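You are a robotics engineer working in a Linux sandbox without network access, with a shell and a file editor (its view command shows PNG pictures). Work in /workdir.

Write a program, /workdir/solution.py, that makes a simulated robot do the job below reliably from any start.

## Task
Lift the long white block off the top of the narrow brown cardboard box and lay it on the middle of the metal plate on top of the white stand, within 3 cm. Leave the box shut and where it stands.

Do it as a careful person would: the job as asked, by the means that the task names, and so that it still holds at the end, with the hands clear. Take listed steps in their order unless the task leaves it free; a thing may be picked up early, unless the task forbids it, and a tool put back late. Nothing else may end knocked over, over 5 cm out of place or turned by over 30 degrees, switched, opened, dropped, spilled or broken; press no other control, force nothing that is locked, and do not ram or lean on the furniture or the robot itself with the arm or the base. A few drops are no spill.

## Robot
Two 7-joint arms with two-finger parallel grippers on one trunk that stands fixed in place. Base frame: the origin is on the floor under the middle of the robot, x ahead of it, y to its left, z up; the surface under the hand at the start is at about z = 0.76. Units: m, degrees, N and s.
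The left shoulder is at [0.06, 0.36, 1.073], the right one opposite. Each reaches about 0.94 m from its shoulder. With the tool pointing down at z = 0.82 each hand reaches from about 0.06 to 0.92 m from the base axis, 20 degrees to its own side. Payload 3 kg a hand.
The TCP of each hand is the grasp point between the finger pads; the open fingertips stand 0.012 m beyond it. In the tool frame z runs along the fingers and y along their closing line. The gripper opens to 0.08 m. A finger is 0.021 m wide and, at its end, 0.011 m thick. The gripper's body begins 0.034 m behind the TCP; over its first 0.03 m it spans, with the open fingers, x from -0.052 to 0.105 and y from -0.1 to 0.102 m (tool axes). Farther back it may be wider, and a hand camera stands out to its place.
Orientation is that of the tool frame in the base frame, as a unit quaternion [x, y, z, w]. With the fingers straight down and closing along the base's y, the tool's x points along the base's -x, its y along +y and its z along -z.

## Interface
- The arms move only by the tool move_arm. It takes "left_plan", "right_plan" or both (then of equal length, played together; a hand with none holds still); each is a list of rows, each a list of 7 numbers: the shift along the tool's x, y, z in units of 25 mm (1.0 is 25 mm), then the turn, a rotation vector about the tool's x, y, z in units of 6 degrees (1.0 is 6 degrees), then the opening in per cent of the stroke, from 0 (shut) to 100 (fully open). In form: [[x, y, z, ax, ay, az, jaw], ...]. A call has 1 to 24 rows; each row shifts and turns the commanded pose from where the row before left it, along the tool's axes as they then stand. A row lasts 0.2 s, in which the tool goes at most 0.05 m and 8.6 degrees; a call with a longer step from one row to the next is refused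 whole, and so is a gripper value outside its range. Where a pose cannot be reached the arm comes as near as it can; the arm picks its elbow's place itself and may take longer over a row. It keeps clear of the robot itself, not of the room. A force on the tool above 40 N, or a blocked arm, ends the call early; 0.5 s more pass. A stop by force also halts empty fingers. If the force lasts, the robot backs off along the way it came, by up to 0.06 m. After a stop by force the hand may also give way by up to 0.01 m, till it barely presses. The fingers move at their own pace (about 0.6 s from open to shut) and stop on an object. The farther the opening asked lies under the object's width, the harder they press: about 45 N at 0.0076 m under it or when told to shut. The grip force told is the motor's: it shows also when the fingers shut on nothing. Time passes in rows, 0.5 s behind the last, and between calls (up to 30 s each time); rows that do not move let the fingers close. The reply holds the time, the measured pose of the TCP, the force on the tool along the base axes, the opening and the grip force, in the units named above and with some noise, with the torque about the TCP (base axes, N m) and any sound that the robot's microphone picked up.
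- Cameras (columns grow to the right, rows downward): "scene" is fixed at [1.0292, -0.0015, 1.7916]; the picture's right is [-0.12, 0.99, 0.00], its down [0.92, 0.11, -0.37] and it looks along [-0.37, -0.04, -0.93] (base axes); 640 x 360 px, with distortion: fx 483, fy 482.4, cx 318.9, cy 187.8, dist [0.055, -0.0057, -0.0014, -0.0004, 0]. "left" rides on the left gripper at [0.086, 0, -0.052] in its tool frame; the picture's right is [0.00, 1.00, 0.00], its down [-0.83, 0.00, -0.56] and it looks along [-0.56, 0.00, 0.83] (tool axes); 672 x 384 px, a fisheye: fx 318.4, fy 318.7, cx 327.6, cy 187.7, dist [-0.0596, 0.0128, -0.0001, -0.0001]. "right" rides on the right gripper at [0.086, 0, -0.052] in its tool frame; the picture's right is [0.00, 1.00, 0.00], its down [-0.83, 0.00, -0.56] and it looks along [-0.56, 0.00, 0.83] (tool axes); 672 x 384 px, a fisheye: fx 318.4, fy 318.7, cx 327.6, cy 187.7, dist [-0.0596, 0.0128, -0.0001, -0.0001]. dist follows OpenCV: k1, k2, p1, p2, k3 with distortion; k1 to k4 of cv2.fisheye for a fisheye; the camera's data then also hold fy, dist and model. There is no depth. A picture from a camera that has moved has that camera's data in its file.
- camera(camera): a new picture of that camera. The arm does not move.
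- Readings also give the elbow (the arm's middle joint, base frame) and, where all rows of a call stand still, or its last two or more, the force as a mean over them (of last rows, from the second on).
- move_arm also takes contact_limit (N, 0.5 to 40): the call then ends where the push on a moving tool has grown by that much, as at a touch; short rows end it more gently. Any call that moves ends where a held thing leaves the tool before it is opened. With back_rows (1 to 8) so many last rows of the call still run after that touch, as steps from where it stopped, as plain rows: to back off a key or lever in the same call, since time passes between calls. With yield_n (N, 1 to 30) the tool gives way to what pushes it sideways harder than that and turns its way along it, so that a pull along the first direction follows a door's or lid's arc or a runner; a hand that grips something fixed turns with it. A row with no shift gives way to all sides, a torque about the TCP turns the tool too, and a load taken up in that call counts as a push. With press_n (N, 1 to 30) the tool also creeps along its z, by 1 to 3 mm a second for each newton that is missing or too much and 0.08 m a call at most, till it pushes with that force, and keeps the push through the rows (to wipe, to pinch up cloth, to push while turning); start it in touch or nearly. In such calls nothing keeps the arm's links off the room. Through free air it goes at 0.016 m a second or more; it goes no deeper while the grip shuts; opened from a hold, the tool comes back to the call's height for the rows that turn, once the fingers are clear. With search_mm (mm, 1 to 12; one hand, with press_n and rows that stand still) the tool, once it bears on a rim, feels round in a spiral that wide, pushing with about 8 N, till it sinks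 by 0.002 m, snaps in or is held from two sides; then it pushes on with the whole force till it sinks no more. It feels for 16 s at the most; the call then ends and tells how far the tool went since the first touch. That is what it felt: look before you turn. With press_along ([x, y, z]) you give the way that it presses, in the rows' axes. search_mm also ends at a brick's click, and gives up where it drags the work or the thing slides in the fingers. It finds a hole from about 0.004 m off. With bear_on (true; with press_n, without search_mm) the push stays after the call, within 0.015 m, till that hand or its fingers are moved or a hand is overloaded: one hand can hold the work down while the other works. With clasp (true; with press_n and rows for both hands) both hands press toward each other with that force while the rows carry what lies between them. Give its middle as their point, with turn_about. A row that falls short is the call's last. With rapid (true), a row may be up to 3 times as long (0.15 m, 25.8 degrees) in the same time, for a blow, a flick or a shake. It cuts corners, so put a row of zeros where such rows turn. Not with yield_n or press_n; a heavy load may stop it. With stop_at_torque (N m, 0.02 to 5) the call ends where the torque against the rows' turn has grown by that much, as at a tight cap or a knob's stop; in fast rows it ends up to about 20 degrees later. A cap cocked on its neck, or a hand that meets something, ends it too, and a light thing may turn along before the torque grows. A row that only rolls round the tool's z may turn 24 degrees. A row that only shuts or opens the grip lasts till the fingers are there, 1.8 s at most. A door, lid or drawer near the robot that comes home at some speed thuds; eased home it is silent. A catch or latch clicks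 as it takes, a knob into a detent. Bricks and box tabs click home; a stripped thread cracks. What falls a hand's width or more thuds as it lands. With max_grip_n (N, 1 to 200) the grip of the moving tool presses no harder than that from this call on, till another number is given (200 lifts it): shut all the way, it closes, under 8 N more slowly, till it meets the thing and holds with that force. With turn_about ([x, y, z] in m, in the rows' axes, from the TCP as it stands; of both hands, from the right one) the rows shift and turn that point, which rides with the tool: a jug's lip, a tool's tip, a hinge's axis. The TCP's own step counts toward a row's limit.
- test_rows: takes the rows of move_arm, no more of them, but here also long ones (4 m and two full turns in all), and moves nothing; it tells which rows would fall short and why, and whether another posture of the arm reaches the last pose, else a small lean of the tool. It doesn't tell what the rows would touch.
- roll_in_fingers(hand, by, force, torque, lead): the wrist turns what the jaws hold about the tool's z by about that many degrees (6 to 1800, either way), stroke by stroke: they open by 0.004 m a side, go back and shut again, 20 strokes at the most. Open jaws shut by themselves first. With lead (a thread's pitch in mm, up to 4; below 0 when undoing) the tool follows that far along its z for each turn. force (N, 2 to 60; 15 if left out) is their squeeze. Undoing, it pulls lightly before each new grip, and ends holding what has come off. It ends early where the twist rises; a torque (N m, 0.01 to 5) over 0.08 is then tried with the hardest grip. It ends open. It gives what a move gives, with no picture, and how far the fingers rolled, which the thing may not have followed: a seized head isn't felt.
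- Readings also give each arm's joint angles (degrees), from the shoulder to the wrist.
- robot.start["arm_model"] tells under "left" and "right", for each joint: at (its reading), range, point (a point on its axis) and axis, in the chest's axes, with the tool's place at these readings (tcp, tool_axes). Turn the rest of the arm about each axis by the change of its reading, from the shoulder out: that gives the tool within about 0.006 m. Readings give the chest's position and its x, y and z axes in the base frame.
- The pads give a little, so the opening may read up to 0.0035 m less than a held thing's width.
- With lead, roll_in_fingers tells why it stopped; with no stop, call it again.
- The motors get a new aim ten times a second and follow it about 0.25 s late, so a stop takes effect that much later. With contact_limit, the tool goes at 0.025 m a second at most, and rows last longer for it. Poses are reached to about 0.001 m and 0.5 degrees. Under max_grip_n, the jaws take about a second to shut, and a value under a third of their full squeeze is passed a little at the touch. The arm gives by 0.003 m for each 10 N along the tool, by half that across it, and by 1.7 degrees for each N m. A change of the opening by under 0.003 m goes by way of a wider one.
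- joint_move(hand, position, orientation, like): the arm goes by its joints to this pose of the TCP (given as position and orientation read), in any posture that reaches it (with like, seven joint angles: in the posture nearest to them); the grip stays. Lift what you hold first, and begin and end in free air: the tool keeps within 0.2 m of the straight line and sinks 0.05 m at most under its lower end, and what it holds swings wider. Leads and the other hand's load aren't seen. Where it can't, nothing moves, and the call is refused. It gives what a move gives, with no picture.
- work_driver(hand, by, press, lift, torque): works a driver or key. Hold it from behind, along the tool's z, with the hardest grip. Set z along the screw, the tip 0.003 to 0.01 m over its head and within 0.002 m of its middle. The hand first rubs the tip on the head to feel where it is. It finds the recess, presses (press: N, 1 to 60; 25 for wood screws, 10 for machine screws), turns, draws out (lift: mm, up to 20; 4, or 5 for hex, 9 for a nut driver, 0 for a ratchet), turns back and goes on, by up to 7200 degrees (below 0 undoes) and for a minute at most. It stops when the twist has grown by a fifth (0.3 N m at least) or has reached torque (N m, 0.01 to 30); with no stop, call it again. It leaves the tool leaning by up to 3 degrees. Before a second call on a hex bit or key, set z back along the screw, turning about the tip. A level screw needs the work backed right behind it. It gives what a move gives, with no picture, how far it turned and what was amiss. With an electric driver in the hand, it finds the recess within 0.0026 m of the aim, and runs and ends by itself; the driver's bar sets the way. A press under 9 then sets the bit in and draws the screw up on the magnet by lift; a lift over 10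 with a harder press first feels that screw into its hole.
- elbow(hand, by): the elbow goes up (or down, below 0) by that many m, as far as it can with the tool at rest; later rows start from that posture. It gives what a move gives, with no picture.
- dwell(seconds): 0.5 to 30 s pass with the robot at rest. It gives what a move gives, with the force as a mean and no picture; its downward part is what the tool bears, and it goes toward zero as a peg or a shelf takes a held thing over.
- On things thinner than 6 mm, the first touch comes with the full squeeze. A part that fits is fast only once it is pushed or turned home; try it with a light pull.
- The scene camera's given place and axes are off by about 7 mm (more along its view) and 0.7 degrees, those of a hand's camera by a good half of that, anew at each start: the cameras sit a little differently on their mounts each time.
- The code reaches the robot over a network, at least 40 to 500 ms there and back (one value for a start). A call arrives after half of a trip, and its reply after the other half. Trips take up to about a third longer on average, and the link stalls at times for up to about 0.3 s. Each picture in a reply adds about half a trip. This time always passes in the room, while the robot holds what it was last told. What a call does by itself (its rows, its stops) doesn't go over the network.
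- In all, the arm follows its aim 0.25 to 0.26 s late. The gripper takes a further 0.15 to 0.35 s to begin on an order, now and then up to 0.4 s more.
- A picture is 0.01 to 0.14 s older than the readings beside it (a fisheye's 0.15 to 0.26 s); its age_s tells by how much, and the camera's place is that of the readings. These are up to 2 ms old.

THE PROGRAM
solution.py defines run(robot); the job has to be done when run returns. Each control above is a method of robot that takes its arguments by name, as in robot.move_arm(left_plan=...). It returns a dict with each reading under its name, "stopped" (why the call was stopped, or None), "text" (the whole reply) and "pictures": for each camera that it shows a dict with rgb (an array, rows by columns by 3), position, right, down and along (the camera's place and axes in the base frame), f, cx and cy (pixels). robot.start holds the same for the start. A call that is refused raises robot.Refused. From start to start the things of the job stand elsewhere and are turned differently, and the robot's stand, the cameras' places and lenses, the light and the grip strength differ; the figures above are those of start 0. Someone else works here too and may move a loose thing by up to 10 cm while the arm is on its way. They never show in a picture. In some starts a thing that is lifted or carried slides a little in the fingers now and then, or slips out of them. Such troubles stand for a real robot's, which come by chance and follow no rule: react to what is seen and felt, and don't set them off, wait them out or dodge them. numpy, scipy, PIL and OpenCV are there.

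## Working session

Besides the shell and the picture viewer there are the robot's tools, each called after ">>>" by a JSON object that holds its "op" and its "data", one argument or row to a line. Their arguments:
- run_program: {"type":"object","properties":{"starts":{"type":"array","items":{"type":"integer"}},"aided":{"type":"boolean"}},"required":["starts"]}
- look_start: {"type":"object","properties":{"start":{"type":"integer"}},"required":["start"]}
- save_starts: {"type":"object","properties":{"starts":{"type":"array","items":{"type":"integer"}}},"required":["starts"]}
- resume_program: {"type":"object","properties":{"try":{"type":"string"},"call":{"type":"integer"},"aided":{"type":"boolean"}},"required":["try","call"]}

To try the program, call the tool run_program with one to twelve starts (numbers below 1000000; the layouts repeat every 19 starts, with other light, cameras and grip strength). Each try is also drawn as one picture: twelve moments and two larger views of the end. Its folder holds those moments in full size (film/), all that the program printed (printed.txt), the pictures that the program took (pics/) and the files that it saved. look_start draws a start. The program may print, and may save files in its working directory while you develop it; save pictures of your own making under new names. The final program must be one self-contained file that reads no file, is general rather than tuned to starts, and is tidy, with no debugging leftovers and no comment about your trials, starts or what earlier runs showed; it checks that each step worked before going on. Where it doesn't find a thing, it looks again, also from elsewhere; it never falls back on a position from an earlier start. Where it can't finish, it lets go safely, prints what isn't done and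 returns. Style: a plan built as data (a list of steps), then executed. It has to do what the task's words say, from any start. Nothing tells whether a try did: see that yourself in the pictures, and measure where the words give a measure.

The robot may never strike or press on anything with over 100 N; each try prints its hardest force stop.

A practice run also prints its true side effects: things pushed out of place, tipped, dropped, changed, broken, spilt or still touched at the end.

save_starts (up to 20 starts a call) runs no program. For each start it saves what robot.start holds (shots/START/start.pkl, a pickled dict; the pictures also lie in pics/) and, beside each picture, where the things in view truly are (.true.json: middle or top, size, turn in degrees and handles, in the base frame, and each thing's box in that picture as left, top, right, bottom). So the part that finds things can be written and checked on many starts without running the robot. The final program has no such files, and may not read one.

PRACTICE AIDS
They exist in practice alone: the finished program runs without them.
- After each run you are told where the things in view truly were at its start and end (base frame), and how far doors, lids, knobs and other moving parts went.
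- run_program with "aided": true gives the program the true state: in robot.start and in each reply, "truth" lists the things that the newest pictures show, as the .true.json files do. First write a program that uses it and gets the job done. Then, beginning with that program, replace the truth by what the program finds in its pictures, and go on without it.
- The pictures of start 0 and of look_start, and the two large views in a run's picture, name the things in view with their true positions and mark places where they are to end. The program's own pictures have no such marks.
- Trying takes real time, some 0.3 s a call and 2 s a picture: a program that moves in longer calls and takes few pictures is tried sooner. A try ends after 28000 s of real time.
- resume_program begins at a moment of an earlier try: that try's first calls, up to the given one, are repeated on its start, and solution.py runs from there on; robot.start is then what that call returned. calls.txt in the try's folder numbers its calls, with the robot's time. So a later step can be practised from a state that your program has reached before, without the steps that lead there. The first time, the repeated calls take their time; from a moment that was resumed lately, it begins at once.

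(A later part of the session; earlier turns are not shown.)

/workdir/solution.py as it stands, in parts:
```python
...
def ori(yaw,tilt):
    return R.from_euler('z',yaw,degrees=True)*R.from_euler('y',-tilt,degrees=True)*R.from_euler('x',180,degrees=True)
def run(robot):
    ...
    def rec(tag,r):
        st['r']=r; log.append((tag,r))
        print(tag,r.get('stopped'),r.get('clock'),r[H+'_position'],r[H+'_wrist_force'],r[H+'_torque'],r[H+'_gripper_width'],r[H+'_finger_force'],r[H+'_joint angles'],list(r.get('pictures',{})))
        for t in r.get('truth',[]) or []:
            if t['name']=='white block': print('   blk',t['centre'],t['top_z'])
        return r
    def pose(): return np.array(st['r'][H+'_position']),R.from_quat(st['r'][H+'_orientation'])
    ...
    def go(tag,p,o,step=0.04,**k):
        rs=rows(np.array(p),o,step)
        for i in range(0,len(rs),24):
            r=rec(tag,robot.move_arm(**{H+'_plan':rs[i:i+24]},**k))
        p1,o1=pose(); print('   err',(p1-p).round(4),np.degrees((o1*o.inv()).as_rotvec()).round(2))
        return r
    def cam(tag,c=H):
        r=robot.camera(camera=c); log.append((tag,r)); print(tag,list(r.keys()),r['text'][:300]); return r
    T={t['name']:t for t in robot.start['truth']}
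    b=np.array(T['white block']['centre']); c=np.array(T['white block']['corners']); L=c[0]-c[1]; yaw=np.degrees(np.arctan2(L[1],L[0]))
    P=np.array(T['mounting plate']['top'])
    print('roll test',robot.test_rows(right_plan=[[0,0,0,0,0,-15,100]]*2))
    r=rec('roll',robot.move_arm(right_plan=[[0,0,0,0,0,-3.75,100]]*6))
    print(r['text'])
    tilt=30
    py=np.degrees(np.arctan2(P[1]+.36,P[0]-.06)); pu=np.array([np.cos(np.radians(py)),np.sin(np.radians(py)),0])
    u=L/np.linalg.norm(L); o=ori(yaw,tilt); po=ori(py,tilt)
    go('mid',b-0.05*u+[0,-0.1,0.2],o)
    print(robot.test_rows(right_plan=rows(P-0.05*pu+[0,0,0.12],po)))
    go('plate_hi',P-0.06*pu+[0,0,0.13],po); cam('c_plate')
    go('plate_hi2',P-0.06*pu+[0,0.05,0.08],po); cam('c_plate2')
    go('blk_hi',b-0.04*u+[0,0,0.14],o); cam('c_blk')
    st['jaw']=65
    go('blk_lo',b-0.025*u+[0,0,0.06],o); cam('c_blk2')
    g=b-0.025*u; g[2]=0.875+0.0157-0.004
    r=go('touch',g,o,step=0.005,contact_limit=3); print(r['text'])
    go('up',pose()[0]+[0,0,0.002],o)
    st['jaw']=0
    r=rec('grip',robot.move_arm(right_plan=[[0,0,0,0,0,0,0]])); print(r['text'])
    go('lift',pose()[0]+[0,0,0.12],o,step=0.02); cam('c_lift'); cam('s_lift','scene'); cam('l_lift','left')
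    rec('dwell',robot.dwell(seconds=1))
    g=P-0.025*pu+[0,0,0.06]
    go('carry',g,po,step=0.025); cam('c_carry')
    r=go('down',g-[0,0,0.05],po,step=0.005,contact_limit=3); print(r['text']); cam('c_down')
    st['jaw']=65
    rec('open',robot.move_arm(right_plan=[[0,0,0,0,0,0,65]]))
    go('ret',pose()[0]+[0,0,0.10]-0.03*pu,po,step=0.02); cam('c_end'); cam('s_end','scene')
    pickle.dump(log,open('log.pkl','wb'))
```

```bash
cd /workdir; ls runs/002_start3 runs/002_start3/*/; grep -v '^left_\|^chest' runs/002_start3/printed.txt | cut -c1-260 | head -75; cat runs/002_start3/calls.txt | cut -c1-150 | head -8
```

```text
runs/002_start3:
calls.txt
film
film.png
log.pkl
pics
printed.txt
solution.py

runs/002_start3/film/:
00_0s.png
01_6s.png
02_6s.png
03_13s.png
04_18s.png
05_21s.png
06_21s.png
07_26s.png
08_32s.png
09_32s.png
10_32s.png
11_33s.png

runs/002_start3/pics/:
000_left.json
000_left.png
000_right.json
000_right.png
000_scene.json
000_scene.png
007_right.json
007_right.png
009_right.json
009_right.png
011_right.json
011_right.png
014_right.json
014_right.png
020_right.json
020_right.png
021_scene.json
021_scene.png
022_left.json
022_left.png
026_right.json
026_right.png
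028_right.json
028_right.png
032_right.json
032_right.png
033_scene.json
033_scene.png
roll test {'stopped': None, 'text': 'every row is in reach', 'every row is in reach': '', 'truth': [{'name': 'white block', 'centre': [0.711, 0.048, 0.883], 'corners': [[0.77, 0.057, 0.883], [0.653, 0.062, 0.883], [0.652, 0.038, 0.883], [0.769, 0.033, 0.883]],
roll None 1.9 [0.6266, -0.2991, 1.1533] [-0.2, 0.4, 0.4] [0.02, -0.02, 0.02] 0.08 0.0 [2.4, 1.5, 3.8, 104.5, -0.2, 74.2, -128.9] []
   blk [0.711, 0.048, 0.883] 0.891
clock: 1.9
right_position: [0.6266, -0.2991, 1.1533]
right_orientation: [0.925, -0.381, -0.001, 0.002]
right_wrist_force: [-0.2, 0.4, 0.4]
right_torque: [0.02, -0.02, 0.02]
right_gripper_width: 0.08
right_finger_force: 0.0
right_joint angles: [2.4, 1.5, 3.8, 104.5, -0.2, 74.2, -128.9]
right_elbow: [0.1546, -0.351, 1.3883]
right joints allow a turn about the tool's z of: [240.0, -80.0]
mid None 4.1 [0.6615, -0.0492, 1.085] [0.9, 0.8, -0.2] [0.01, 0.02, 0.0] 0.08 0.1 [16.0, 11.3, 13.8, 110.5, -31.2, 35.9, -126.7] []
   blk [0.711, 0.048, 0.883] 0.891
   err [0.0005 0.0007 0.002 ] [ 0.26 -0.16  0.14]
{'stopped': None, 'text': 'every row is in reach', 'every row is in reach': '', 'truth': [{'name': 'white block', 'centre': [0.711, 0.048, 0.883], 'corners': [[0.77, 0.057, 0.883], [0.653, 0.062, 0.883], [0.652, 0.038, 0.883], [0.769, 0.033, 0.883]], 'top_z': 
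plate_hi None 6.4 [0.8901, -0.1561, 1.0578] [0.0, -0.2, -0.1] [0.04, -0.01, -0.01] 0.08 0.1 [2.2, 47.6, 19.2, 61.4, -19.6, 43.6, -170.9] []
   blk [0.711, 0.048, 0.883] 0.891
   err [-0.0017 -0.0017 -0.0002] [-0.21  0.11 -0.74]
c_plate ['stopped', 'text', 'taken', 'truth', 'pictures'] taken
plate_hi2 None 8.4 [0.8933, -0.1052, 1.007] [1.1, -0.3, -0.4] [-0.01, 0.0, 0.05] 0.08 0.1 [7.3, 54.7, 17.7, 55.9, -21.8, 41.7, -167.7] []
   blk [0.711, 0.048, 0.883] 0.891
   err [ 0.0015 -0.0008 -0.001 ] [-0.1  -0.02  0.24]
c_plate2 ['stopped', 'text', 'taken', 'truth', 'pictures'] taken
blk_hi None 10.6 [0.6722, 0.0479, 1.0235] [0.5, -0.3, 0.0] [-0.01, 0.0, 0.02] 0.08 0.0 [30.7, 25.6, 5.9, 97.8, -35.6, 37.1, -117.0] []
   blk [0.711, 0.048, 0.883] 0.891
   err [ 0.0012 -0.0018  0.0005] [ 0.17 -0.38  0.  ]
c_blk ['stopped', 'text', 'taken', 'truth', 'pictures'] taken
blk_lo None 12.8 [0.6836, 0.05, 0.9432] [-0.6, 0.2, 0.1] [-0.01, 0.01, 0.01] 0.0522 0.0 [31.3, 33.9, 3.8, 96.3, -39.5, 31.0, -112.6] []
   blk [0.711, 0.048, 0.883] 0.891
   err [-0.0024  0.0009  0.0002] [0.18 0.2  0.  ]
c_blk2 ['stopped', 'text', 'taken', 'truth', 'pictures'] taken
touch stopped in row 12 (right hand): the force on the tool changed by as much as was asked; the commanded pose now lies on the row's line, as far along as the tool got 16.1 [0.6855, 0.0508, 0.8907] [-0.7, 0.3, 0.1] [-0.01, 0.01, 0.02] 0.0522 0.0 [32.4, 39.3, 
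   blk [0.711, 0.048, 0.883] 0.891
   err [-0.0005  0.0017  0.004 ] [0.27 0.2  0.14]
clock: 16.1
right_position: [0.6855, 0.0508, 0.8907]
right_orientation: [0.966, -0.02, 0.257, 0.003]
right_wrist_force: [-0.7, 0.3, 0.1]
right_torque: [-0.01, 0.01, 0.02]
right_gripper_width: 0.0522
right_finger_force: 0.0
right_joint angles: [32.4, 39.3, 1.8, 95.1, -42.7, 27.0, -108.7]
right_elbow: [0.2813, -0.2143, 1.2617]
right joints allow a turn about the tool's z of: [290.0, -110.0]
stopped in row 12 (right hand): the force on the tool changed by as much as was asked; the commanded pose now lies on the row's line, as far along as the tool got
up None 17.0 [0.6862, 0.0492, 0.8926] [0.3, -0.2, 0.5] [-0.02, 0.02, 0.01] 0.0522 0.0 [32.8, 39.1, 1.4, 95.1, -43.2, 27.5, -108.5] []
   blk [0.711, 0.048, 0.883] 0.891
   err [ 0.0007 -0.0016 -0.0001] [-0.44 -0.15  0.08]
grip None 18.4 [0.6866, 0.0503, 0.8958] [0.4, -0.8, 3.3] [-0.03, -0.03, -0.03] 0.005 39.6 [32.8, 38.8, 1.5, 95.0, -43.1, 27.6, -108.6] []
   blk [0.711, 0.049, 0.889] 0.904
clock: 18.4
right_position: [0.6866, 0.0503, 0.8958]
right_orientation: [0.965, -0.018, 0.261, 0.008]
right_wrist_force: [0.4, -0.8, 3.3]
right_mean force: [-0.1, 0.21, 1.59]
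right_torque: [-0.03, -0.03, -0.03]
right_gripper_width: 0.005
right_finger_force: 39.6
right_joint angles: [32.8, 38.8, 1.5, 95.0, -43.1, 27.6, -108.6]
right_elbow: [0.2816, -0.2175, 1.2663]
right joints allow a turn about the tool's z of: [290.0, -110.0]
lift None 20.2 [0.6851, 0.0504, 1.0136] [-0.3, 0.0, -1.0] [0.03, 0.0, -0.03] 0.0044 40.1 [29.3, 28.7, 7.3, 94.2, -35.7, 38.6, -117.6] []
   blk [0.709, 0.049, 1.006] 1.022
   err [-0.0015  0.0001 -0.0022] [-0.31  0.32 -0.37]
c_lift ['stopped', 'text', 'taken', 'truth', 'pictures'] taken
s_lift ['stopped', 'text', 'taken', 'truth', 'pictures'] taken
l_lift ['stopped', 'text', 'taken', 'truth', 'pictures'] taken
dwell None 22.4 [0.685, 0.0506, 1.0137] [0.1, 0.5, -0.1] [0.02, 0.01, 0.02] 0.0043 40.5 [29.4, 28.7, 7.2, 94.2, -35.8, 38.5, -117.6] []
   blk [0.709, 0.049, 1.007] 1.022
carry None 25.6 [0.9282, -0.1454, 0.9866] [-0.3, 0.1, 0.2] [-0.04, -0.02, -0.04] 0.0043 40.1 [6.1, 66.4, 19.7, 38.2, -21.2, 47.0, -174.0] []
   blk [0.952, -0.14, 0.98] 0.995
   err [ 0.0025  0.0006 -0.0014] [ 0.47 -0.31  0.03]
c_carry ['stopped', 'text', 'taken', 'truth', 'pictures'] taken
1 0.1 s test_rows
2 1.9 s move_arm
3 4.1 s move_arm
4 4.2 s test_rows
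5 6.4 s move_arm
6 6.5 s camera
7 8.4 s move_arm
8 8.5 s camera
```

View /workdir/runs/002_start3/film.png

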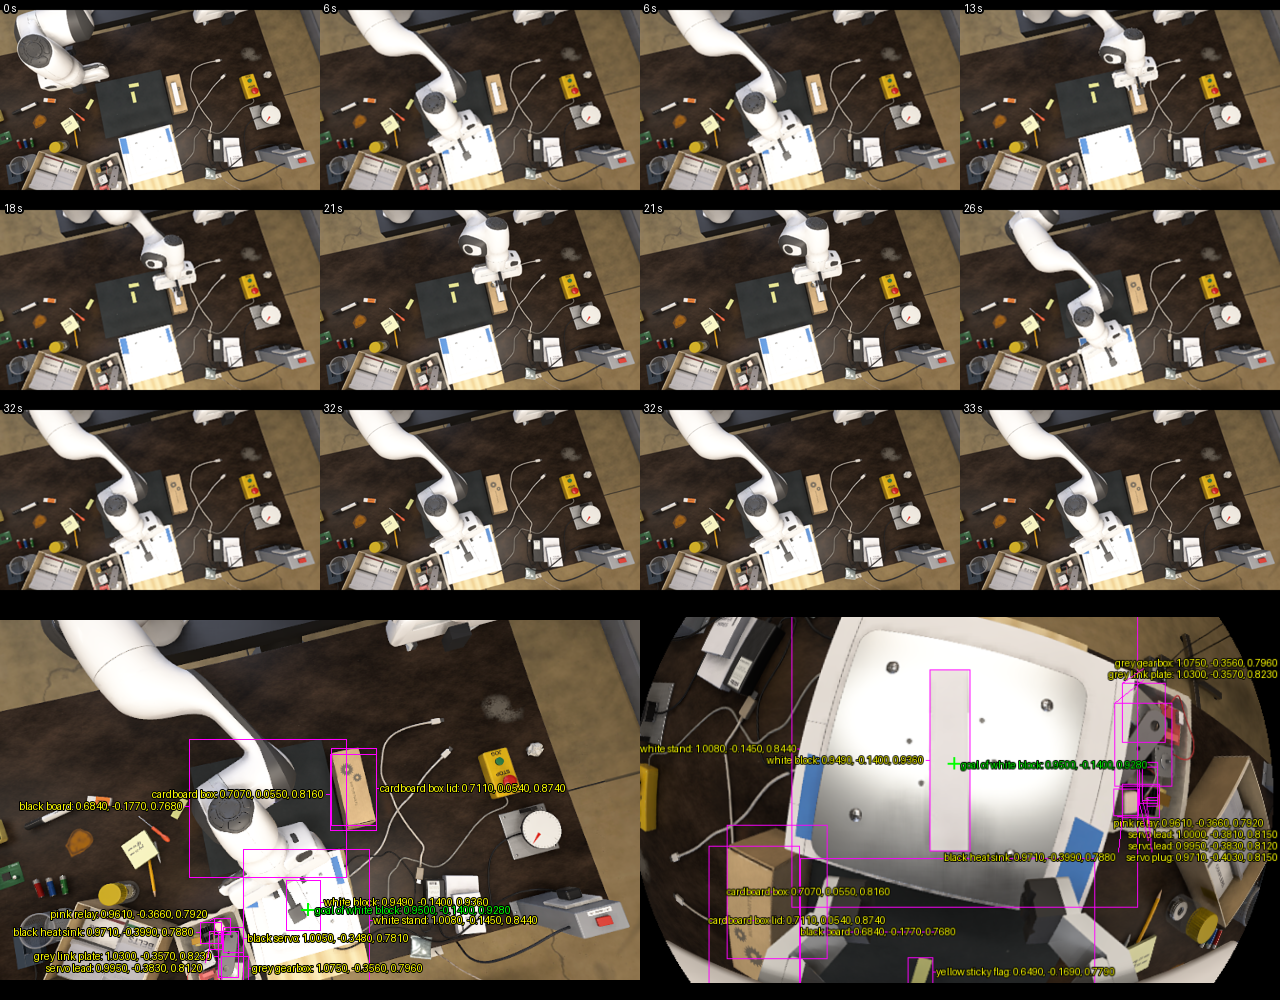

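```bash
cd /workdir; cat > mont.py <<'E'
import sys, cv2, numpy as np
out=sys.argv[1]; cols=int(sys.argv[2]); sc=float(sys.argv[3])
ims=[]
for f in sys.argv[4:]:
    im=cv2.imread(f); c=np.zeros((384,672,3),np.uint8); c[:im.shape[0],:im.shape[1]]=im[:384,:672]
    cv2.putText(c,'/'.join(f.split('/')[-3::2]),(5,15),0,0.5,(0,255,255),1); ims.append(c)
while len(ims)%cols: ims.append(ims[0]*0)
m=np.vstack([np.hstack(ims[i:i+cols]) for i in range(0,len(ims),cols)])
cv2.imwrite(out,cv2.resize(m,None,fx=sc,fy=sc,interpolation=cv2.INTER_AREA))
E
P=runs/002_start3/pics; python3 mont.py z.png 2 1 $P/007_right.png $P/011_right.png $P/014_right.png $P/020_right.png $P/028_right.png $P/022_left.png
```

```text
(no output)
```

View /workdir/z.png

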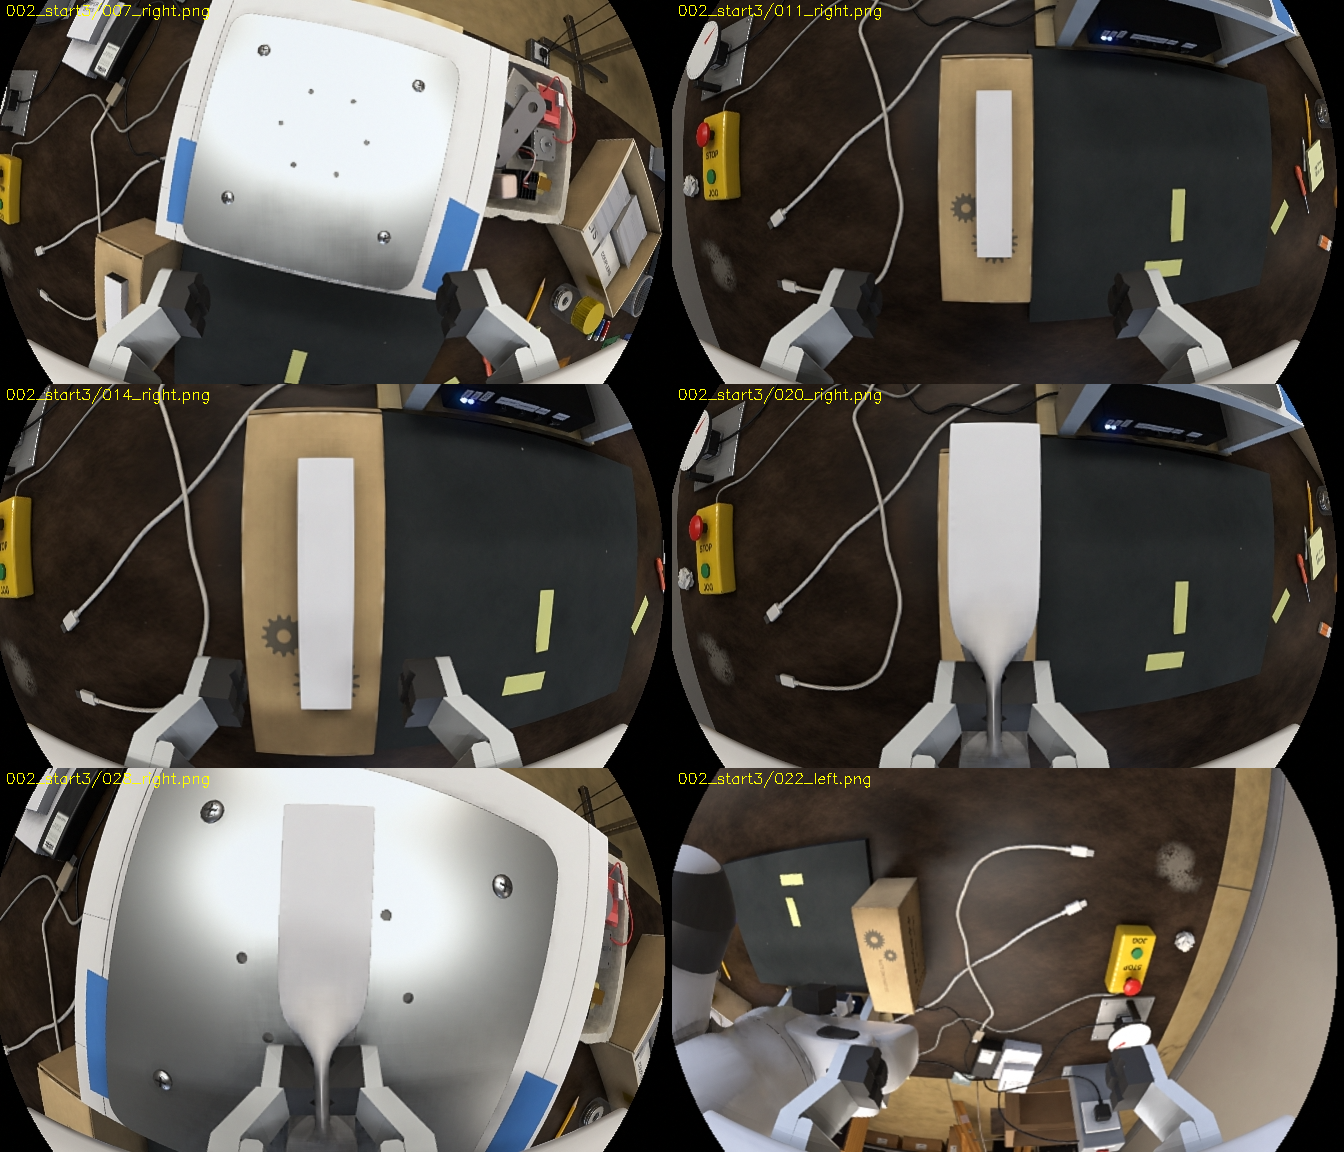

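```bash
cd /workdir; cp solution.py explore1.py; python3 - <<'E'
s=open('explore1.py').read()
a=s.index("    print('roll test'")
s=s[:a]+'''
    r=rec('roll',robot.move_arm(right_plan=[[0,0,0,0,0,-3.75,100]]*6))
    u=L/np.linalg.norm(L); o=ori(yaw,30)
    go('mid',b-0.05*u+[0,-0.1,0.2],o)
    go('blk_hi',b-0.04*u+[0,0,0.14],o); cam('c_blk')
    for F in [2,4,7,12]:
        T={t['name']:t for t in cam('c')['truth']}; b=np.array(T['white block']['centre'])
        st['jaw']=60
        go('blk_lo',b-0.02*u+[0,0,0.04],o)
        g=b-0.02*u; g[2]=0.893
        r=go('touch',g,o,step=0.005,contact_limit=3)
        st['jaw']=0
        r=rec('grip%d'%F,robot.move_arm(right_plan=[[0,0,0,0,0,0,0]],max_grip_n=F))
        rec('dwell',robot.dwell(seconds=1))
        go('lift',pose()[0]+[0,0,0.05],o,step=0.02); r=cam('c_lift%d'%F); print([t for t in r['truth'] if t['name']=='white block'])
        rec('dwell',robot.dwell(seconds=3))
        r=go('down',g-[0,0,0.003],o,step=0.005,contact_limit=2)
        st['jaw']=60
        rec('open',robot.move_arm(right_plan=[[0,0,0,0,0,0,60]]))
        go('ret',pose()[0]+[0,0,0.05],o,step=0.02)
    cam('end')
    pickle.dump(log,open('log.pkl','wb'))
'''
s=s.replace("print(tag,list(r.keys()),r['text'][:300]); ","").replace("r[H+'_joint angles'],list(r.get('pictures',{}))","").replace("r.get('stopped'),r.get('clock')","(r.get('stopped') or '')[:20],r.get('clock')").replace("print('   err'","('   err'")
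open('solution.py','w').write(s)
E
```

```text
(no output)
```

>>> {"op": "run_program", "data": {
  "starts": [3],
  "aided": true
}}

```text
start 3: the program ran to its end; ended at 79 s after 49 calls; force stops 0; side effects: none; picture: runs/003_start3/film.png
truly, at the start (base frame, m): white block middle [0.711, 0.048, 0.883]; mounting plate top [0.95, -0.14, 0.928], turned -90.0 degrees; yellow sticky flag middle [0.649, -0.169, 0.779], turned 178.0 degrees; cardboard box lid middle [0.711, 0.054, 0.874], turned to -0.0 degrees (shut 0.0, open 150.0); yellow sticky flag middle [0.585, -0.152, 0.777], turned 85.0 degrees; black board middle [0.684, -0.177, 0.768], turned -92.0 degrees; yellow sticky flag middle [0.624, -0.418, 0.76], turned 138.0 degrees; small screwdriver middle [0.663, -0.494, 0.767], turned -53.0 degrees; flat usb plug middle [0.566, 0.356, 0.764], turned -5.0 degrees; driver bit middle [0.729, -0.499, 0.763], turned -88.0 degrees
truly, at the end (base frame, m): white block middle [0.716, 0.047, 0.883]; mounting plate top [0.95, -0.14, 0.928], turned -90.0 degrees; cardboard box lid middle [0.711, 0.054, 0.874], turned to -0.0 degrees (shut 0.0, open 150.0); cardboard box middle [0.707, 0.055, 0.816], turned -93.0 degrees; data lead middle [0.817, 0.142, 0.766]; usb lead middle [0.716, 0.204, 0.764]; self test button middle [0.852, -0.116, 0.798], slid to -0.0 (shut 0.0, open 0.002); yellow sticky flag middle [0.649, -0.169, 0.779], turned 178.0 degrees; yellow sticky flag middle [0.585, -0.152, 0.777], turned 85.0 degrees; home button middle [0.852, -0.14, 0.797], slid to -0.0 (shut 0.0, open 0.002); black board middle [0.684, -0.177, 0.768], turned -92.0 degrees; clear button middle [0.852, -0.162, 0.796], slid to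 -0.0 (shut 0.0, open 0.002); control box power switch middle [0.852, -0.187, 0.796], turned to 9.0 degrees (shut -9.0, open 9.0); supply lead middle [0.968, 0.099, 0.767]; control box middle [0.93, -0.148, 0.798], turned -90.0 degrees; pendant lead middle [0.965, 0.169, 0.766]
truly, parts that move: cardboard box lid turns from 0 (shut) to 150 (open) degrees: -0 at the start, -0 to -0 on the way, -0 at the end; self test button slides from 0 (shut) to 2 (open) mm: -0 at the start, -0 to -0 on the way, -0 at the end; home button slides from 0 (shut) to 2 (open) mm: -0 at the start, -0 to -0 on the way, -0 at the end; clear button slides from 0 (shut) to 2 (open) mm: -0 at the start, -0 to -0 on the way, -0 at the end; control box power switch turns from -9 (shut) to 9 (open) degrees: 9 at the start, 9 to 9 on the way, 9 at the end
2] [0.4, 0.2, -0.9] [0.01, 0.02, 0.01] 0.0477 0.0
   blk [0.713, 0.048, 0.883] 0.891
touch  45.0 [0.6924, 0.0493, 0.8935] [-1.4, 0.2, 0.1] [-0.01, -0.03, -0.01] 0.0477 0.0
   blk [0.713, 0.048, 0.883] 0.891
grip7  48.2 [0.6924, 0.0493, 0.8933] [1.1, -0.2, 2.4] [0.01, -0.02, 0.0] 0.0231 4.5
   blk [0.714, 0.048, 0.883] 0.891
dwell  49.8 [0.6923, 0.0493, 0.8935] [0.2, -0.1, -0.3] [-0.03, 0.03, 0.0] 0.023 4.0
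   blk [0.714, 0.048, 0.883] 0.891
lift  51.0 [0.6923, 0.0494, 0.9425] [0.4, -0.4, -0.2] [-0.01, 0.03, 0.05] 0.023 4.8
   blk [0.714, 0.048, 0.932] 0.94
[{'name': 'white block', 'centre': [0.714, 0.049, 0.932], 'corners': [[0.773, 0.058, 0.939], [0.655, 0.063, 0.94], [0.654, 0.039, 0.932], [0.772, 0.034, 0.932]], 'top_z': 0.94}]
dwell  54.8 [0.6922, 0.0496, 0.9429] [-0.6, 0.5, 0.8] [0.0, 0.03, -0.03] 0.023 4.9
   blk [0.714, 0.049, 0.932] 0.94
down stopped in row 11 (r 57.9 [0.6934, 0.0495, 0.8936] [0.2, -0.3, -0.3] [0.0, 0.0, 0.0] 0.023 4.8
   blk [0.715, 0.049, 0.883] 0.891
open  59.1 [0.6934, 0.0494, 0.8935] [0.5, 0.9, 0.0] [-0.03, 0.01, 0.01] 0.0481 0.1
   blk [0.715, 0.049, 0.883] 0.891
ret  60.4 [0.693, 0.0489, 0.9435] [-0.1, -0.8, 0.0] [0.01, 0.0, -0.01] 0.0481 0.0
   blk [0.715, 0.049, 0.883] 0.891
blk_lo  61.4 [0.6957, 0.0496, 0.9235] [-0.1, 0.0, -0.4] [-0.01, 0.0, 0.0] 0.0481 0.0
   blk [0.715, 0.049, 0.883] 0.891
touch  63.4 [0.6944, 0.0499, 0.8934] [0.5, -0.1, -0.4] [-0.01, -0.04, 0.01] 0.0481 0.0
   blk [0.715, 0.049, 0.883] 0.891
grip12  66.2 [0.6941, 0.0497, 0.8941] [-0.2, -0.1, 2.2] [-0.01, -0.02, 0.02] 0.0217 8.5
   blk [0.716, 0.049, 0.883] 0.892
dwell  67.8 [0.6941, 0.0497, 0.8941] [-1.2, 0.2, 1.8] [-0.02, -0.02, 0.0] 0.0217 7.9
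   blk [0.716, 0.049, 0.883] 0.892
lift  69.0 [0.6952, 0.0504, 0.9427] [0.8, 0.4, -0.3] [0.01, 0.03, -0.01] 0.0217 8.1
   blk [0.716, 0.05, 0.93] 0.94
[{'name': 'white block', 'centre': [0.716, 0.05, 0.931], 'corners': [[0.775, 0.059, 0.936], [0.658, 0.064, 0.926], [0.657, 0.04, 0.926], [0.774, 0.035, 0.936]], 'top_z': 0.941}]
dwell  72.8 [0.6952, 0.0506, 0.9431] [-0.2, -0.3, -0.3] [-0.01, 0.0, 0.0] 0.0217 8.4
   blk [0.716, 0.05, 0.931] 0.941
down stopped in row 11 (r 75.9 [0.6954, 0.0484, 0.8943] [0.0, 0.4, 0.8] [0.03, -0.04, 0.01] 0.0217 7.8
   blk [0.716, 0.047, 0.883] 0.892
open  77.1 [0.6953, 0.0483, 0.8942] [-0.1, 0.2, -0.8] [-0.02, 0.01, -0.01] 0.048 0.0
   blk [0.716, 0.047, 0.883] 0.891
ret  78.3 [0.6958, 0.0498, 0.943] [0.2, -0.3, 0.7] [0.0, -0.01, -0.01] 0.048 0.0
   blk [0.716, 0.047, 0.883] 0.891
```

```bash
cd /workdir; grep -A1 '^grip\|^lift\|^dwell\|^\[{\|^down' runs/003_start3/printed.txt | cut -c1-200 | head -34; ls runs/003_start3/pics/*right.png; python3 mont.py z.png 2 0.8 $(ls runs/003_start3/pics/*right.png | sed -n '4p;6p;8p;10p')
```

```text
grip2  11.7 [0.6899, 0.0485, 0.8917] [0.3, 0.0, 0.1] [0.02, 0.03, 0.01] 0.0241 2.6
   blk [0.711, 0.048, 0.883] 0.891
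dwell  13.3 [0.6899, 0.0486, 0.8917] [0.3, 0.3, 0.9] [0.0, -0.01, 0.02] 0.0241 2.2
   blk [0.711, 0.048, 0.883] 0.891
lift  14.6 [0.6891, 0.0498, 0.9411] [-0.6, 0.0, -0.9] [-0.01, 0.01, 0.01] 0.0241 2.2
   blk [0.71, 0.049, 0.932] 0.94
[{'name': 'white block', 'centre': [0.71, 0.049, 0.933], 'corners': [[0.769, 0.058, 0.94], [0.652, 0.063, 0.933], [0.651, 0.039, 0.933], [0.768, 0.034, 0.932]], 'top_z': 0.941}]
dwell  18.4 [0.689, 0.0497, 0.9423] [-0.6, -0.7, -0.2] [-0.04, 0.0, 0.02] 0.0241 2.0
   blk [0.71, 0.049, 0.933] 0.941
down stopped in row 11 (r 21.5 [0.6916, 0.0486, 0.8914] [0.5, -0.6, 1.6] [-0.02, -0.01, -0.03] 0.0241 2.3
   blk [0.713, 0.048, 0.883] 0.891
--
grip4  29.8 [0.6924, 0.0475, 0.8931] [-0.7, -0.6, -0.1] [-0.01, -0.01, 0.01] 0.0226 6.0
   blk [0.713, 0.047, 0.883] 0.891
dwell  31.4 [0.6924, 0.0475, 0.893] [-0.3, 1.4, -0.1] [0.0, 0.01, -0.02] 0.0226 6.5
   blk [0.713, 0.047, 0.883] 0.891
lift  32.6 [0.6924, 0.048, 0.9423] [0.8, 0.2, -0.7] [-0.01, 0.0, 0.0] 0.0226 5.6
   blk [0.712, 0.047, 0.932] 0.941
[{'name': 'white block', 'centre': [0.712, 0.047, 0.932], 'corners': [[0.771, 0.058, 0.94], [0.654, 0.061, 0.94], [0.653, 0.037, 0.925], [0.771, 0.034, 0.932]], 'top_z': 0.941}]
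dwell  36.4 [0.6924, 0.0482, 0.9433] [-0.7, -0.1, 0.8] [0.04, 0.02, -0.01] 0.0226 6.1
   blk [0.712, 0.047, 0.933] 0.941
down stopped in row 11 (r 39.5 [0.6933, 0.0487, 0.8927] [0.1, -0.3, 1.0] [-0.01, -0.01, -0.02] 0.0226 6.5
   blk [0.713, 0.048, 0.883] 0.891
--
grip7  48.2 [0.6924, 0.0493, 0.8933] [1.1, -0.2, 2.4] [0.01, -0.02, 0.0] 0.0231 4.5
   blk [0.714, 0.048, 0.883] 0.891
dwell  49.8 [0.6923, 0.0493, 0.8935] [0.2, -0.1, -0.3] [-0.03, 0.03, 0.0] 0.023 4.0
   blk [0.714, 0.048, 0.883] 0.891
lift  51.0 [0.6923, 0.0494, 0.9425] [0.4, -0.4, -0.2] [-0.01, 0.03, 0.05] 0.023 4.8
   blk [0.714, 0.048, 0.932] 0.94
[{'name': 'white block', 'centre': [0.714, 0.049, 0.932], 'corners': [[0.773, 0.058, 0.939], [0.655, 0.063, 0.94], [0.654, 0.039, 0.932], [0.772, 0.034, 0.932]], 'top_z': 0.94}]
dwell  54.8 [0.6922, 0.0496, 0.9429] [-0.6, 0.5, 0.8] [0.0, 0.03, -0.03] 0.023 4.9
   blk [0.714, 0.049, 0.932] 0.94
down stopped in row 11 (r 57.9 [0.6934, 0.0495, 0.8936] [0.2, -0.3, -0.3] [0.0, 0.0, 0.0] 0.023 4.8
runs/003_start3/pics/000_right.png
runs/003_start3/pics/005_right.png
runs/003_start3/pics/006_right.png
runs/003_start3/pics/013_right.png
runs/003_start3/pics/020_right.png
runs/003_start3/pics/027_right.png
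runs/003_start3/pics/034_right.png
runs/003_start3/pics/041_right.png
runs/003_start3/pics/048_right.png
runs/003_start3/pics/055_right.png
runs/003_start3/pics/062_right.png
```

View /workdir/z.png

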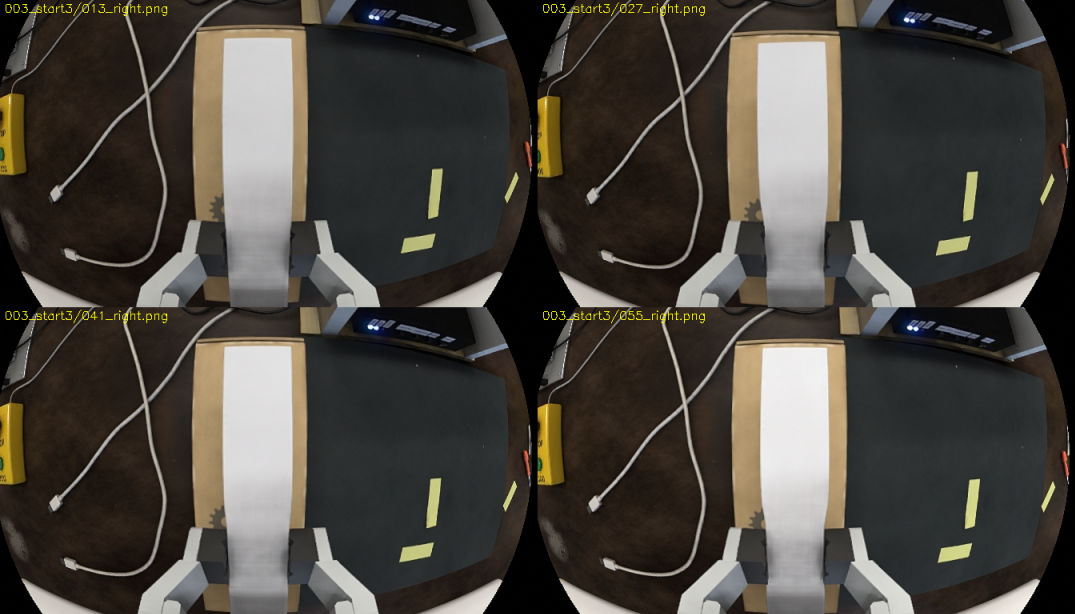

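```bash
cd /workdir; cat > vis.py <<'E'
import cv2
import numpy as np


class View:
    """A picture with its camera: maps between pixels and the base frame."""

    def __init__(self, picture):
        self.rgb = np.ascontiguousarray(picture["rgb"], dtype=np.uint8)
        self.place = np.array(picture["position"], float)
        self.axes = np.array([picture[k] for k in ("right", "down", "along")], float)
        self.focal = np.array([picture["f"], picture.get("fy", picture["f"])], float)
        self.middle = np.array([picture["cx"], picture["cy"]], float)
        self.dist = np.array(picture.get("dist", [0.0] * 5), float)
        self.fisheye = picture.get("model") == "fisheye"

    def pixels(self, points):
        v = (np.asarray(points, float) - self.place) @ self.axes.T
        if self.fisheye:
            r = np.hypot(v[..., 0], v[..., 1]) + 1e-12
            angle = np.arctan2(r, v[..., 2])
            bent = angle * np.polyval([*self.dist[3::-1], 1.0], angle ** 2)
            xy = v[..., :2] * (bent / r)[..., None]
        else:
            k1, k2, p1, p2, k3 = self.dist
            x, y = (np.clip(v[..., i] / np.maximum(v[..., 2], 1e-6), -1.5, 1.5) for i in (0, 1))
            r2 = x * x + y * y
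            gain = np.polyval([k3, k2, k1, 1.0], r2)
            xy = np.stack([x * gain + 2 * p1 * x * y + p2 * (r2 + 2 * x * x),
                           y * gain + 2 * p2 * x * y + p1 * (r2 + 2 * y * y)], -1)
        return xy * self.focal + self.middle

    def slopes(self, pixels):
        """How far each pixel's ray runs in x and y for each metre that it falls."""
        xy = ((np.asarray(pixels, float) - self.middle) / self.focal).reshape(-1, 1, 2)
        undistort = cv2.fisheye.undistortPoints if self.fisheye else cv2.undistortPoints
        xy = undistort(xy, np.eye(3), self.dist).reshape(-1, 2)
        rays = np.column_stack([xy, np.ones(len(xy))]) @ self.axes
        return rays[:, :2] / np.maximum(-rays[:, 2:], 1e-3)

    def colours(self, points):
        px = self.pixels(points).astype(np.float32)
        flat = px.reshape(-1, px.shape[-2], 2)
        out = cv2.remap(self.rgb.astype(np.float32), flat, None, cv2.INTER_LINEAR)
        return out.reshape(*px.shape[:-1], 3)
E
cat > t1.py <<'E'
from vis import *
import pickle
log=dict(pickle.load(open('runs/002_start3/log.pkl','rb')))
ims=[]
for k in ['c_plate','c_plate2','c_end']:
    v=View(log[k]['pictures']['right'])
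    g=np.arange(-240,241)*0.0005
    P=np.stack(np.broadcast_arrays(0.95-g[:,None],-0.14-g[None,:],0.928),-1)
    im=v.colours(P).astype(np.uint8); ims.append(im)
    gr=im.mean(2).astype(np.uint8); bh=cv2.morphologyEx(gr,cv2.MORPH_BLACKHAT,np.ones((25,25),np.uint8))
    m=cv2.morphologyEx((bh>40).astype(np.uint8),cv2.MORPH_CLOSE,np.ones((7,7),np.uint8))
    n,l,s,c=cv2.connectedComponentsWithStats(m)
    print(k,[(round((240-c[i][1])*.5,1),round((240-c[i][0])*.5,1),int(s[i][2])/2) for i in range(1,n) if s[i][4]>12 and max(abs(c[i]-240))<125].__repr__().replace('np.float64',''))
cv2.imwrite('z.png',np.hstack(ims)[...,::-1])
E
python3 t1.py
```

```text
c_plate [((60.4), (60.3), 11.0), ((60.2), (-55.3), 10.0), ((36.0), (18.7), 4.0), ((35.8), (-11.7), 4.0), ((9.6), (-27.2), 4.0), ((9.6), (34.0), 3.5), ((-16.8), (18.5), 4.5), ((-16.7), (-11.7), 4.0), ((-49.9), (60.4), 10.0), ((-51.7), (-55.1), 10.0)]
c_plate2 [((60.7), (59.4), 10.5), ((60.6), (-56.4), 11.0), ((36.0), (17.6), 4.5), ((36.0), (-12.7), 5.0), ((9.6), (32.8), 4.0), ((9.7), (-28.0), 4.5), ((-16.8), (17.5), 4.5), ((-16.7), (-12.8), 4.0), ((-50.1), (59.3), 10.0), ((-48.4), (-50.9), 9.5), ((-60.8), (-34.9), 2.0)]
c_end [((60.4), (62.4), 11.0), ((60.3), (-54.5), 10.5), ((35.7), (-10.6), 4.5), ((8.9), (35.3), 4.0), ((9.0), (-25.9), 4.5), ((-17.6), (19.9), 4.5), ((-51.1), (62.1), 10.5), ((-52.6), (-54.6), 10.5)]
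```

View /workdir/z.png

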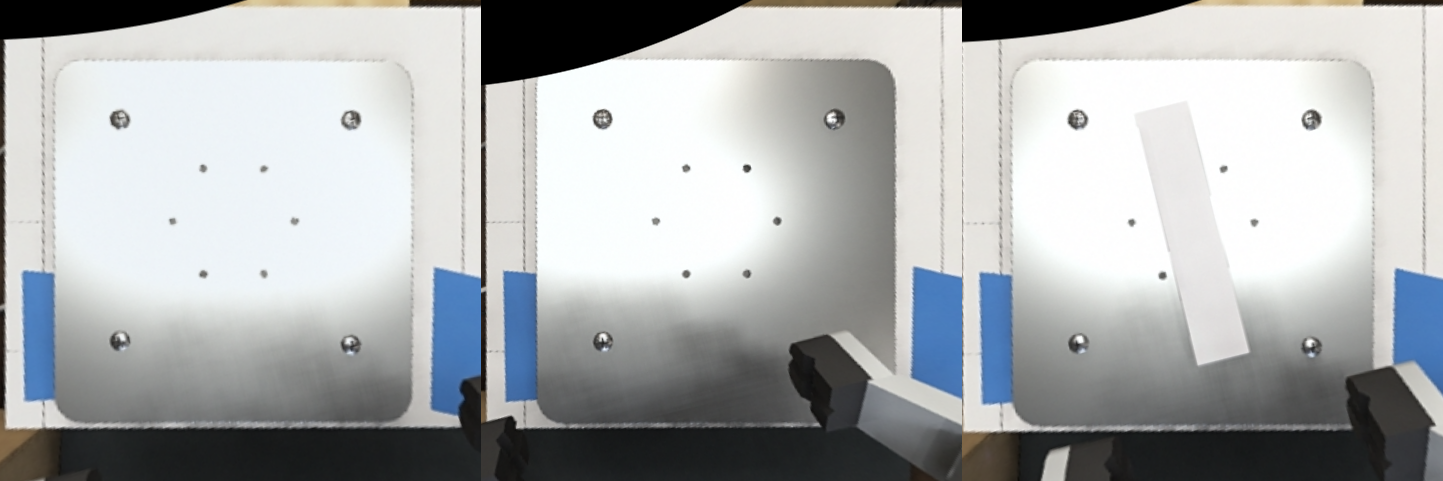

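>>> {"op": "save_starts", "data": {
  "starts": [19,20,21,22,23,24,25,26,27,28,29,30,31,32,33,34,35,36,37,38]
}}

```text
shots/19: start.pkl, pics/000_scene.true.json, pics/000_right.true.json, pics/000_left.true.json
shots/20: start.pkl, pics/000_scene.true.json, pics/000_right.true.json, pics/000_left.true.json
shots/21: start.pkl, pics/000_scene.true.json, pics/000_right.true.json, pics/000_left.true.json
shots/22: start.pkl, pics/000_scene.true.json, pics/000_right.true.json, pics/000_left.true.json
shots/23: start.pkl, pics/000_scene.true.json, pics/000_right.true.json, pics/000_left.true.json
shots/24: start.pkl, pics/000_scene.true.json, pics/000_right.true.json, pics/000_left.true.json
shots/25: start.pkl, pics/000_scene.true.json, pics/000_right.true.json, pics/000_left.true.json
shots/26: start.pkl, pics/000_scene.true.json, pics/000_right.true.json, pics/000_left.true.json
shots/27: start.pkl, pics/000_scene.true.json, pics/000_right.true.json, pics/000_left.true.json
shots/28: start.pkl, pics/000_scene.true.json, pics/000_right.true.json, pics/000_left.true.json
shots/29: start.pkl, pics/000_scene.true.json, pics/000_right.true.json, pics/000_left.true.json
shots/30: start.pkl, pics/000_scene.true.json, pics/000_right.true.json, pics/000_left.true.json
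shots/31: start.pkl, pics/000_scene.true.json, pics/000_right.true.json, pics/000_left.true.json
shots/32: start.pkl, pics/000_scene.true.json, pics/000_right.true.json, pics/000_left.true.json
shots/33: start.pkl, pics/000_scene.true.json, pics/000_right.true.json, pics/000_left.true.json
shots/34: start.pkl, pics/000_scene.true.json, pics/000_right.true.json, pics/000_left.true.json
shots/35: start.pkl, pics/000_scene.true.json, pics/000_right.true.json, pics/000_left.true.json
shots/36: start.pkl, pics/000_scene.true.json, pics/000_right.true.json, pics/000_left.true.json
shots/37: start.pkl, pics/000_scene.true.json, pics/000_right.true.json, pics/000_left.true.json
shots/38: start.pkl, pics/000_scene.true.json, pics/000_right.true.json, pics/000_left.true.json
```

>>> {"op": "save_starts", "data": {
  "starts": [39,40,41,42,43,44,45,46,47,48,49,50,51,52,53,54,55,56,57,58]
}}

```text
shots/39: start.pkl, pics/000_scene.true.json, pics/000_right.true.json, pics/000_left.true.json
shots/40: start.pkl, pics/000_scene.true.json, pics/000_right.true.json, pics/000_left.true.json
shots/41: start.pkl, pics/000_scene.true.json, pics/000_right.true.json, pics/000_left.true.json
shots/42: start.pkl, pics/000_scene.true.json, pics/000_right.true.json, pics/000_left.true.json
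shots/43: start.pkl, pics/000_scene.true.json, pics/000_right.true.json, pics/000_left.true.json
shots/44: start.pkl, pics/000_scene.true.json, pics/000_right.true.json, pics/000_left.true.json
shots/45: start.pkl, pics/000_scene.true.json, pics/000_right.true.json, pics/000_left.true.json
shots/46: start.pkl, pics/000_scene.true.json, pics/000_right.true.json, pics/000_left.true.json
shots/47: start.pkl, pics/000_scene.true.json, pics/000_right.true.json, pics/000_left.true.json
shots/48: start.pkl, pics/000_scene.true.json, pics/000_right.true.json, pics/000_left.true.json
shots/49: start.pkl, pics/000_scene.true.json, pics/000_right.true.json, pics/000_left.true.json
shots/50: start.pkl, pics/000_scene.true.json, pics/000_right.true.json, pics/000_left.true.json
shots/51: start.pkl, pics/000_scene.true.json, pics/000_right.true.json, pics/000_left.true.json
shots/52: start.pkl, pics/000_scene.true.json, pics/000_right.true.json, pics/000_left.true.json
shots/53: start.pkl, pics/000_scene.true.json, pics/000_right.true.json, pics/000_left.true.json
shots/54: start.pkl, pics/000_scene.true.json, pics/000_right.true.json, pics/000_left.true.json
shots/55: start.pkl, pics/000_scene.true.json, pics/000_right.true.json, pics/000_left.true.json
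shots/56: start.pkl, pics/000_scene.true.json, pics/000_right.true.json, pics/000_left.true.json
shots/57: start.pkl, pics/000_scene.true.json, pics/000_right.true.json, pics/000_left.true.json
shots/58: start.pkl, pics/000_scene.true.json, pics/000_right.true.json, pics/000_left.true.json
```

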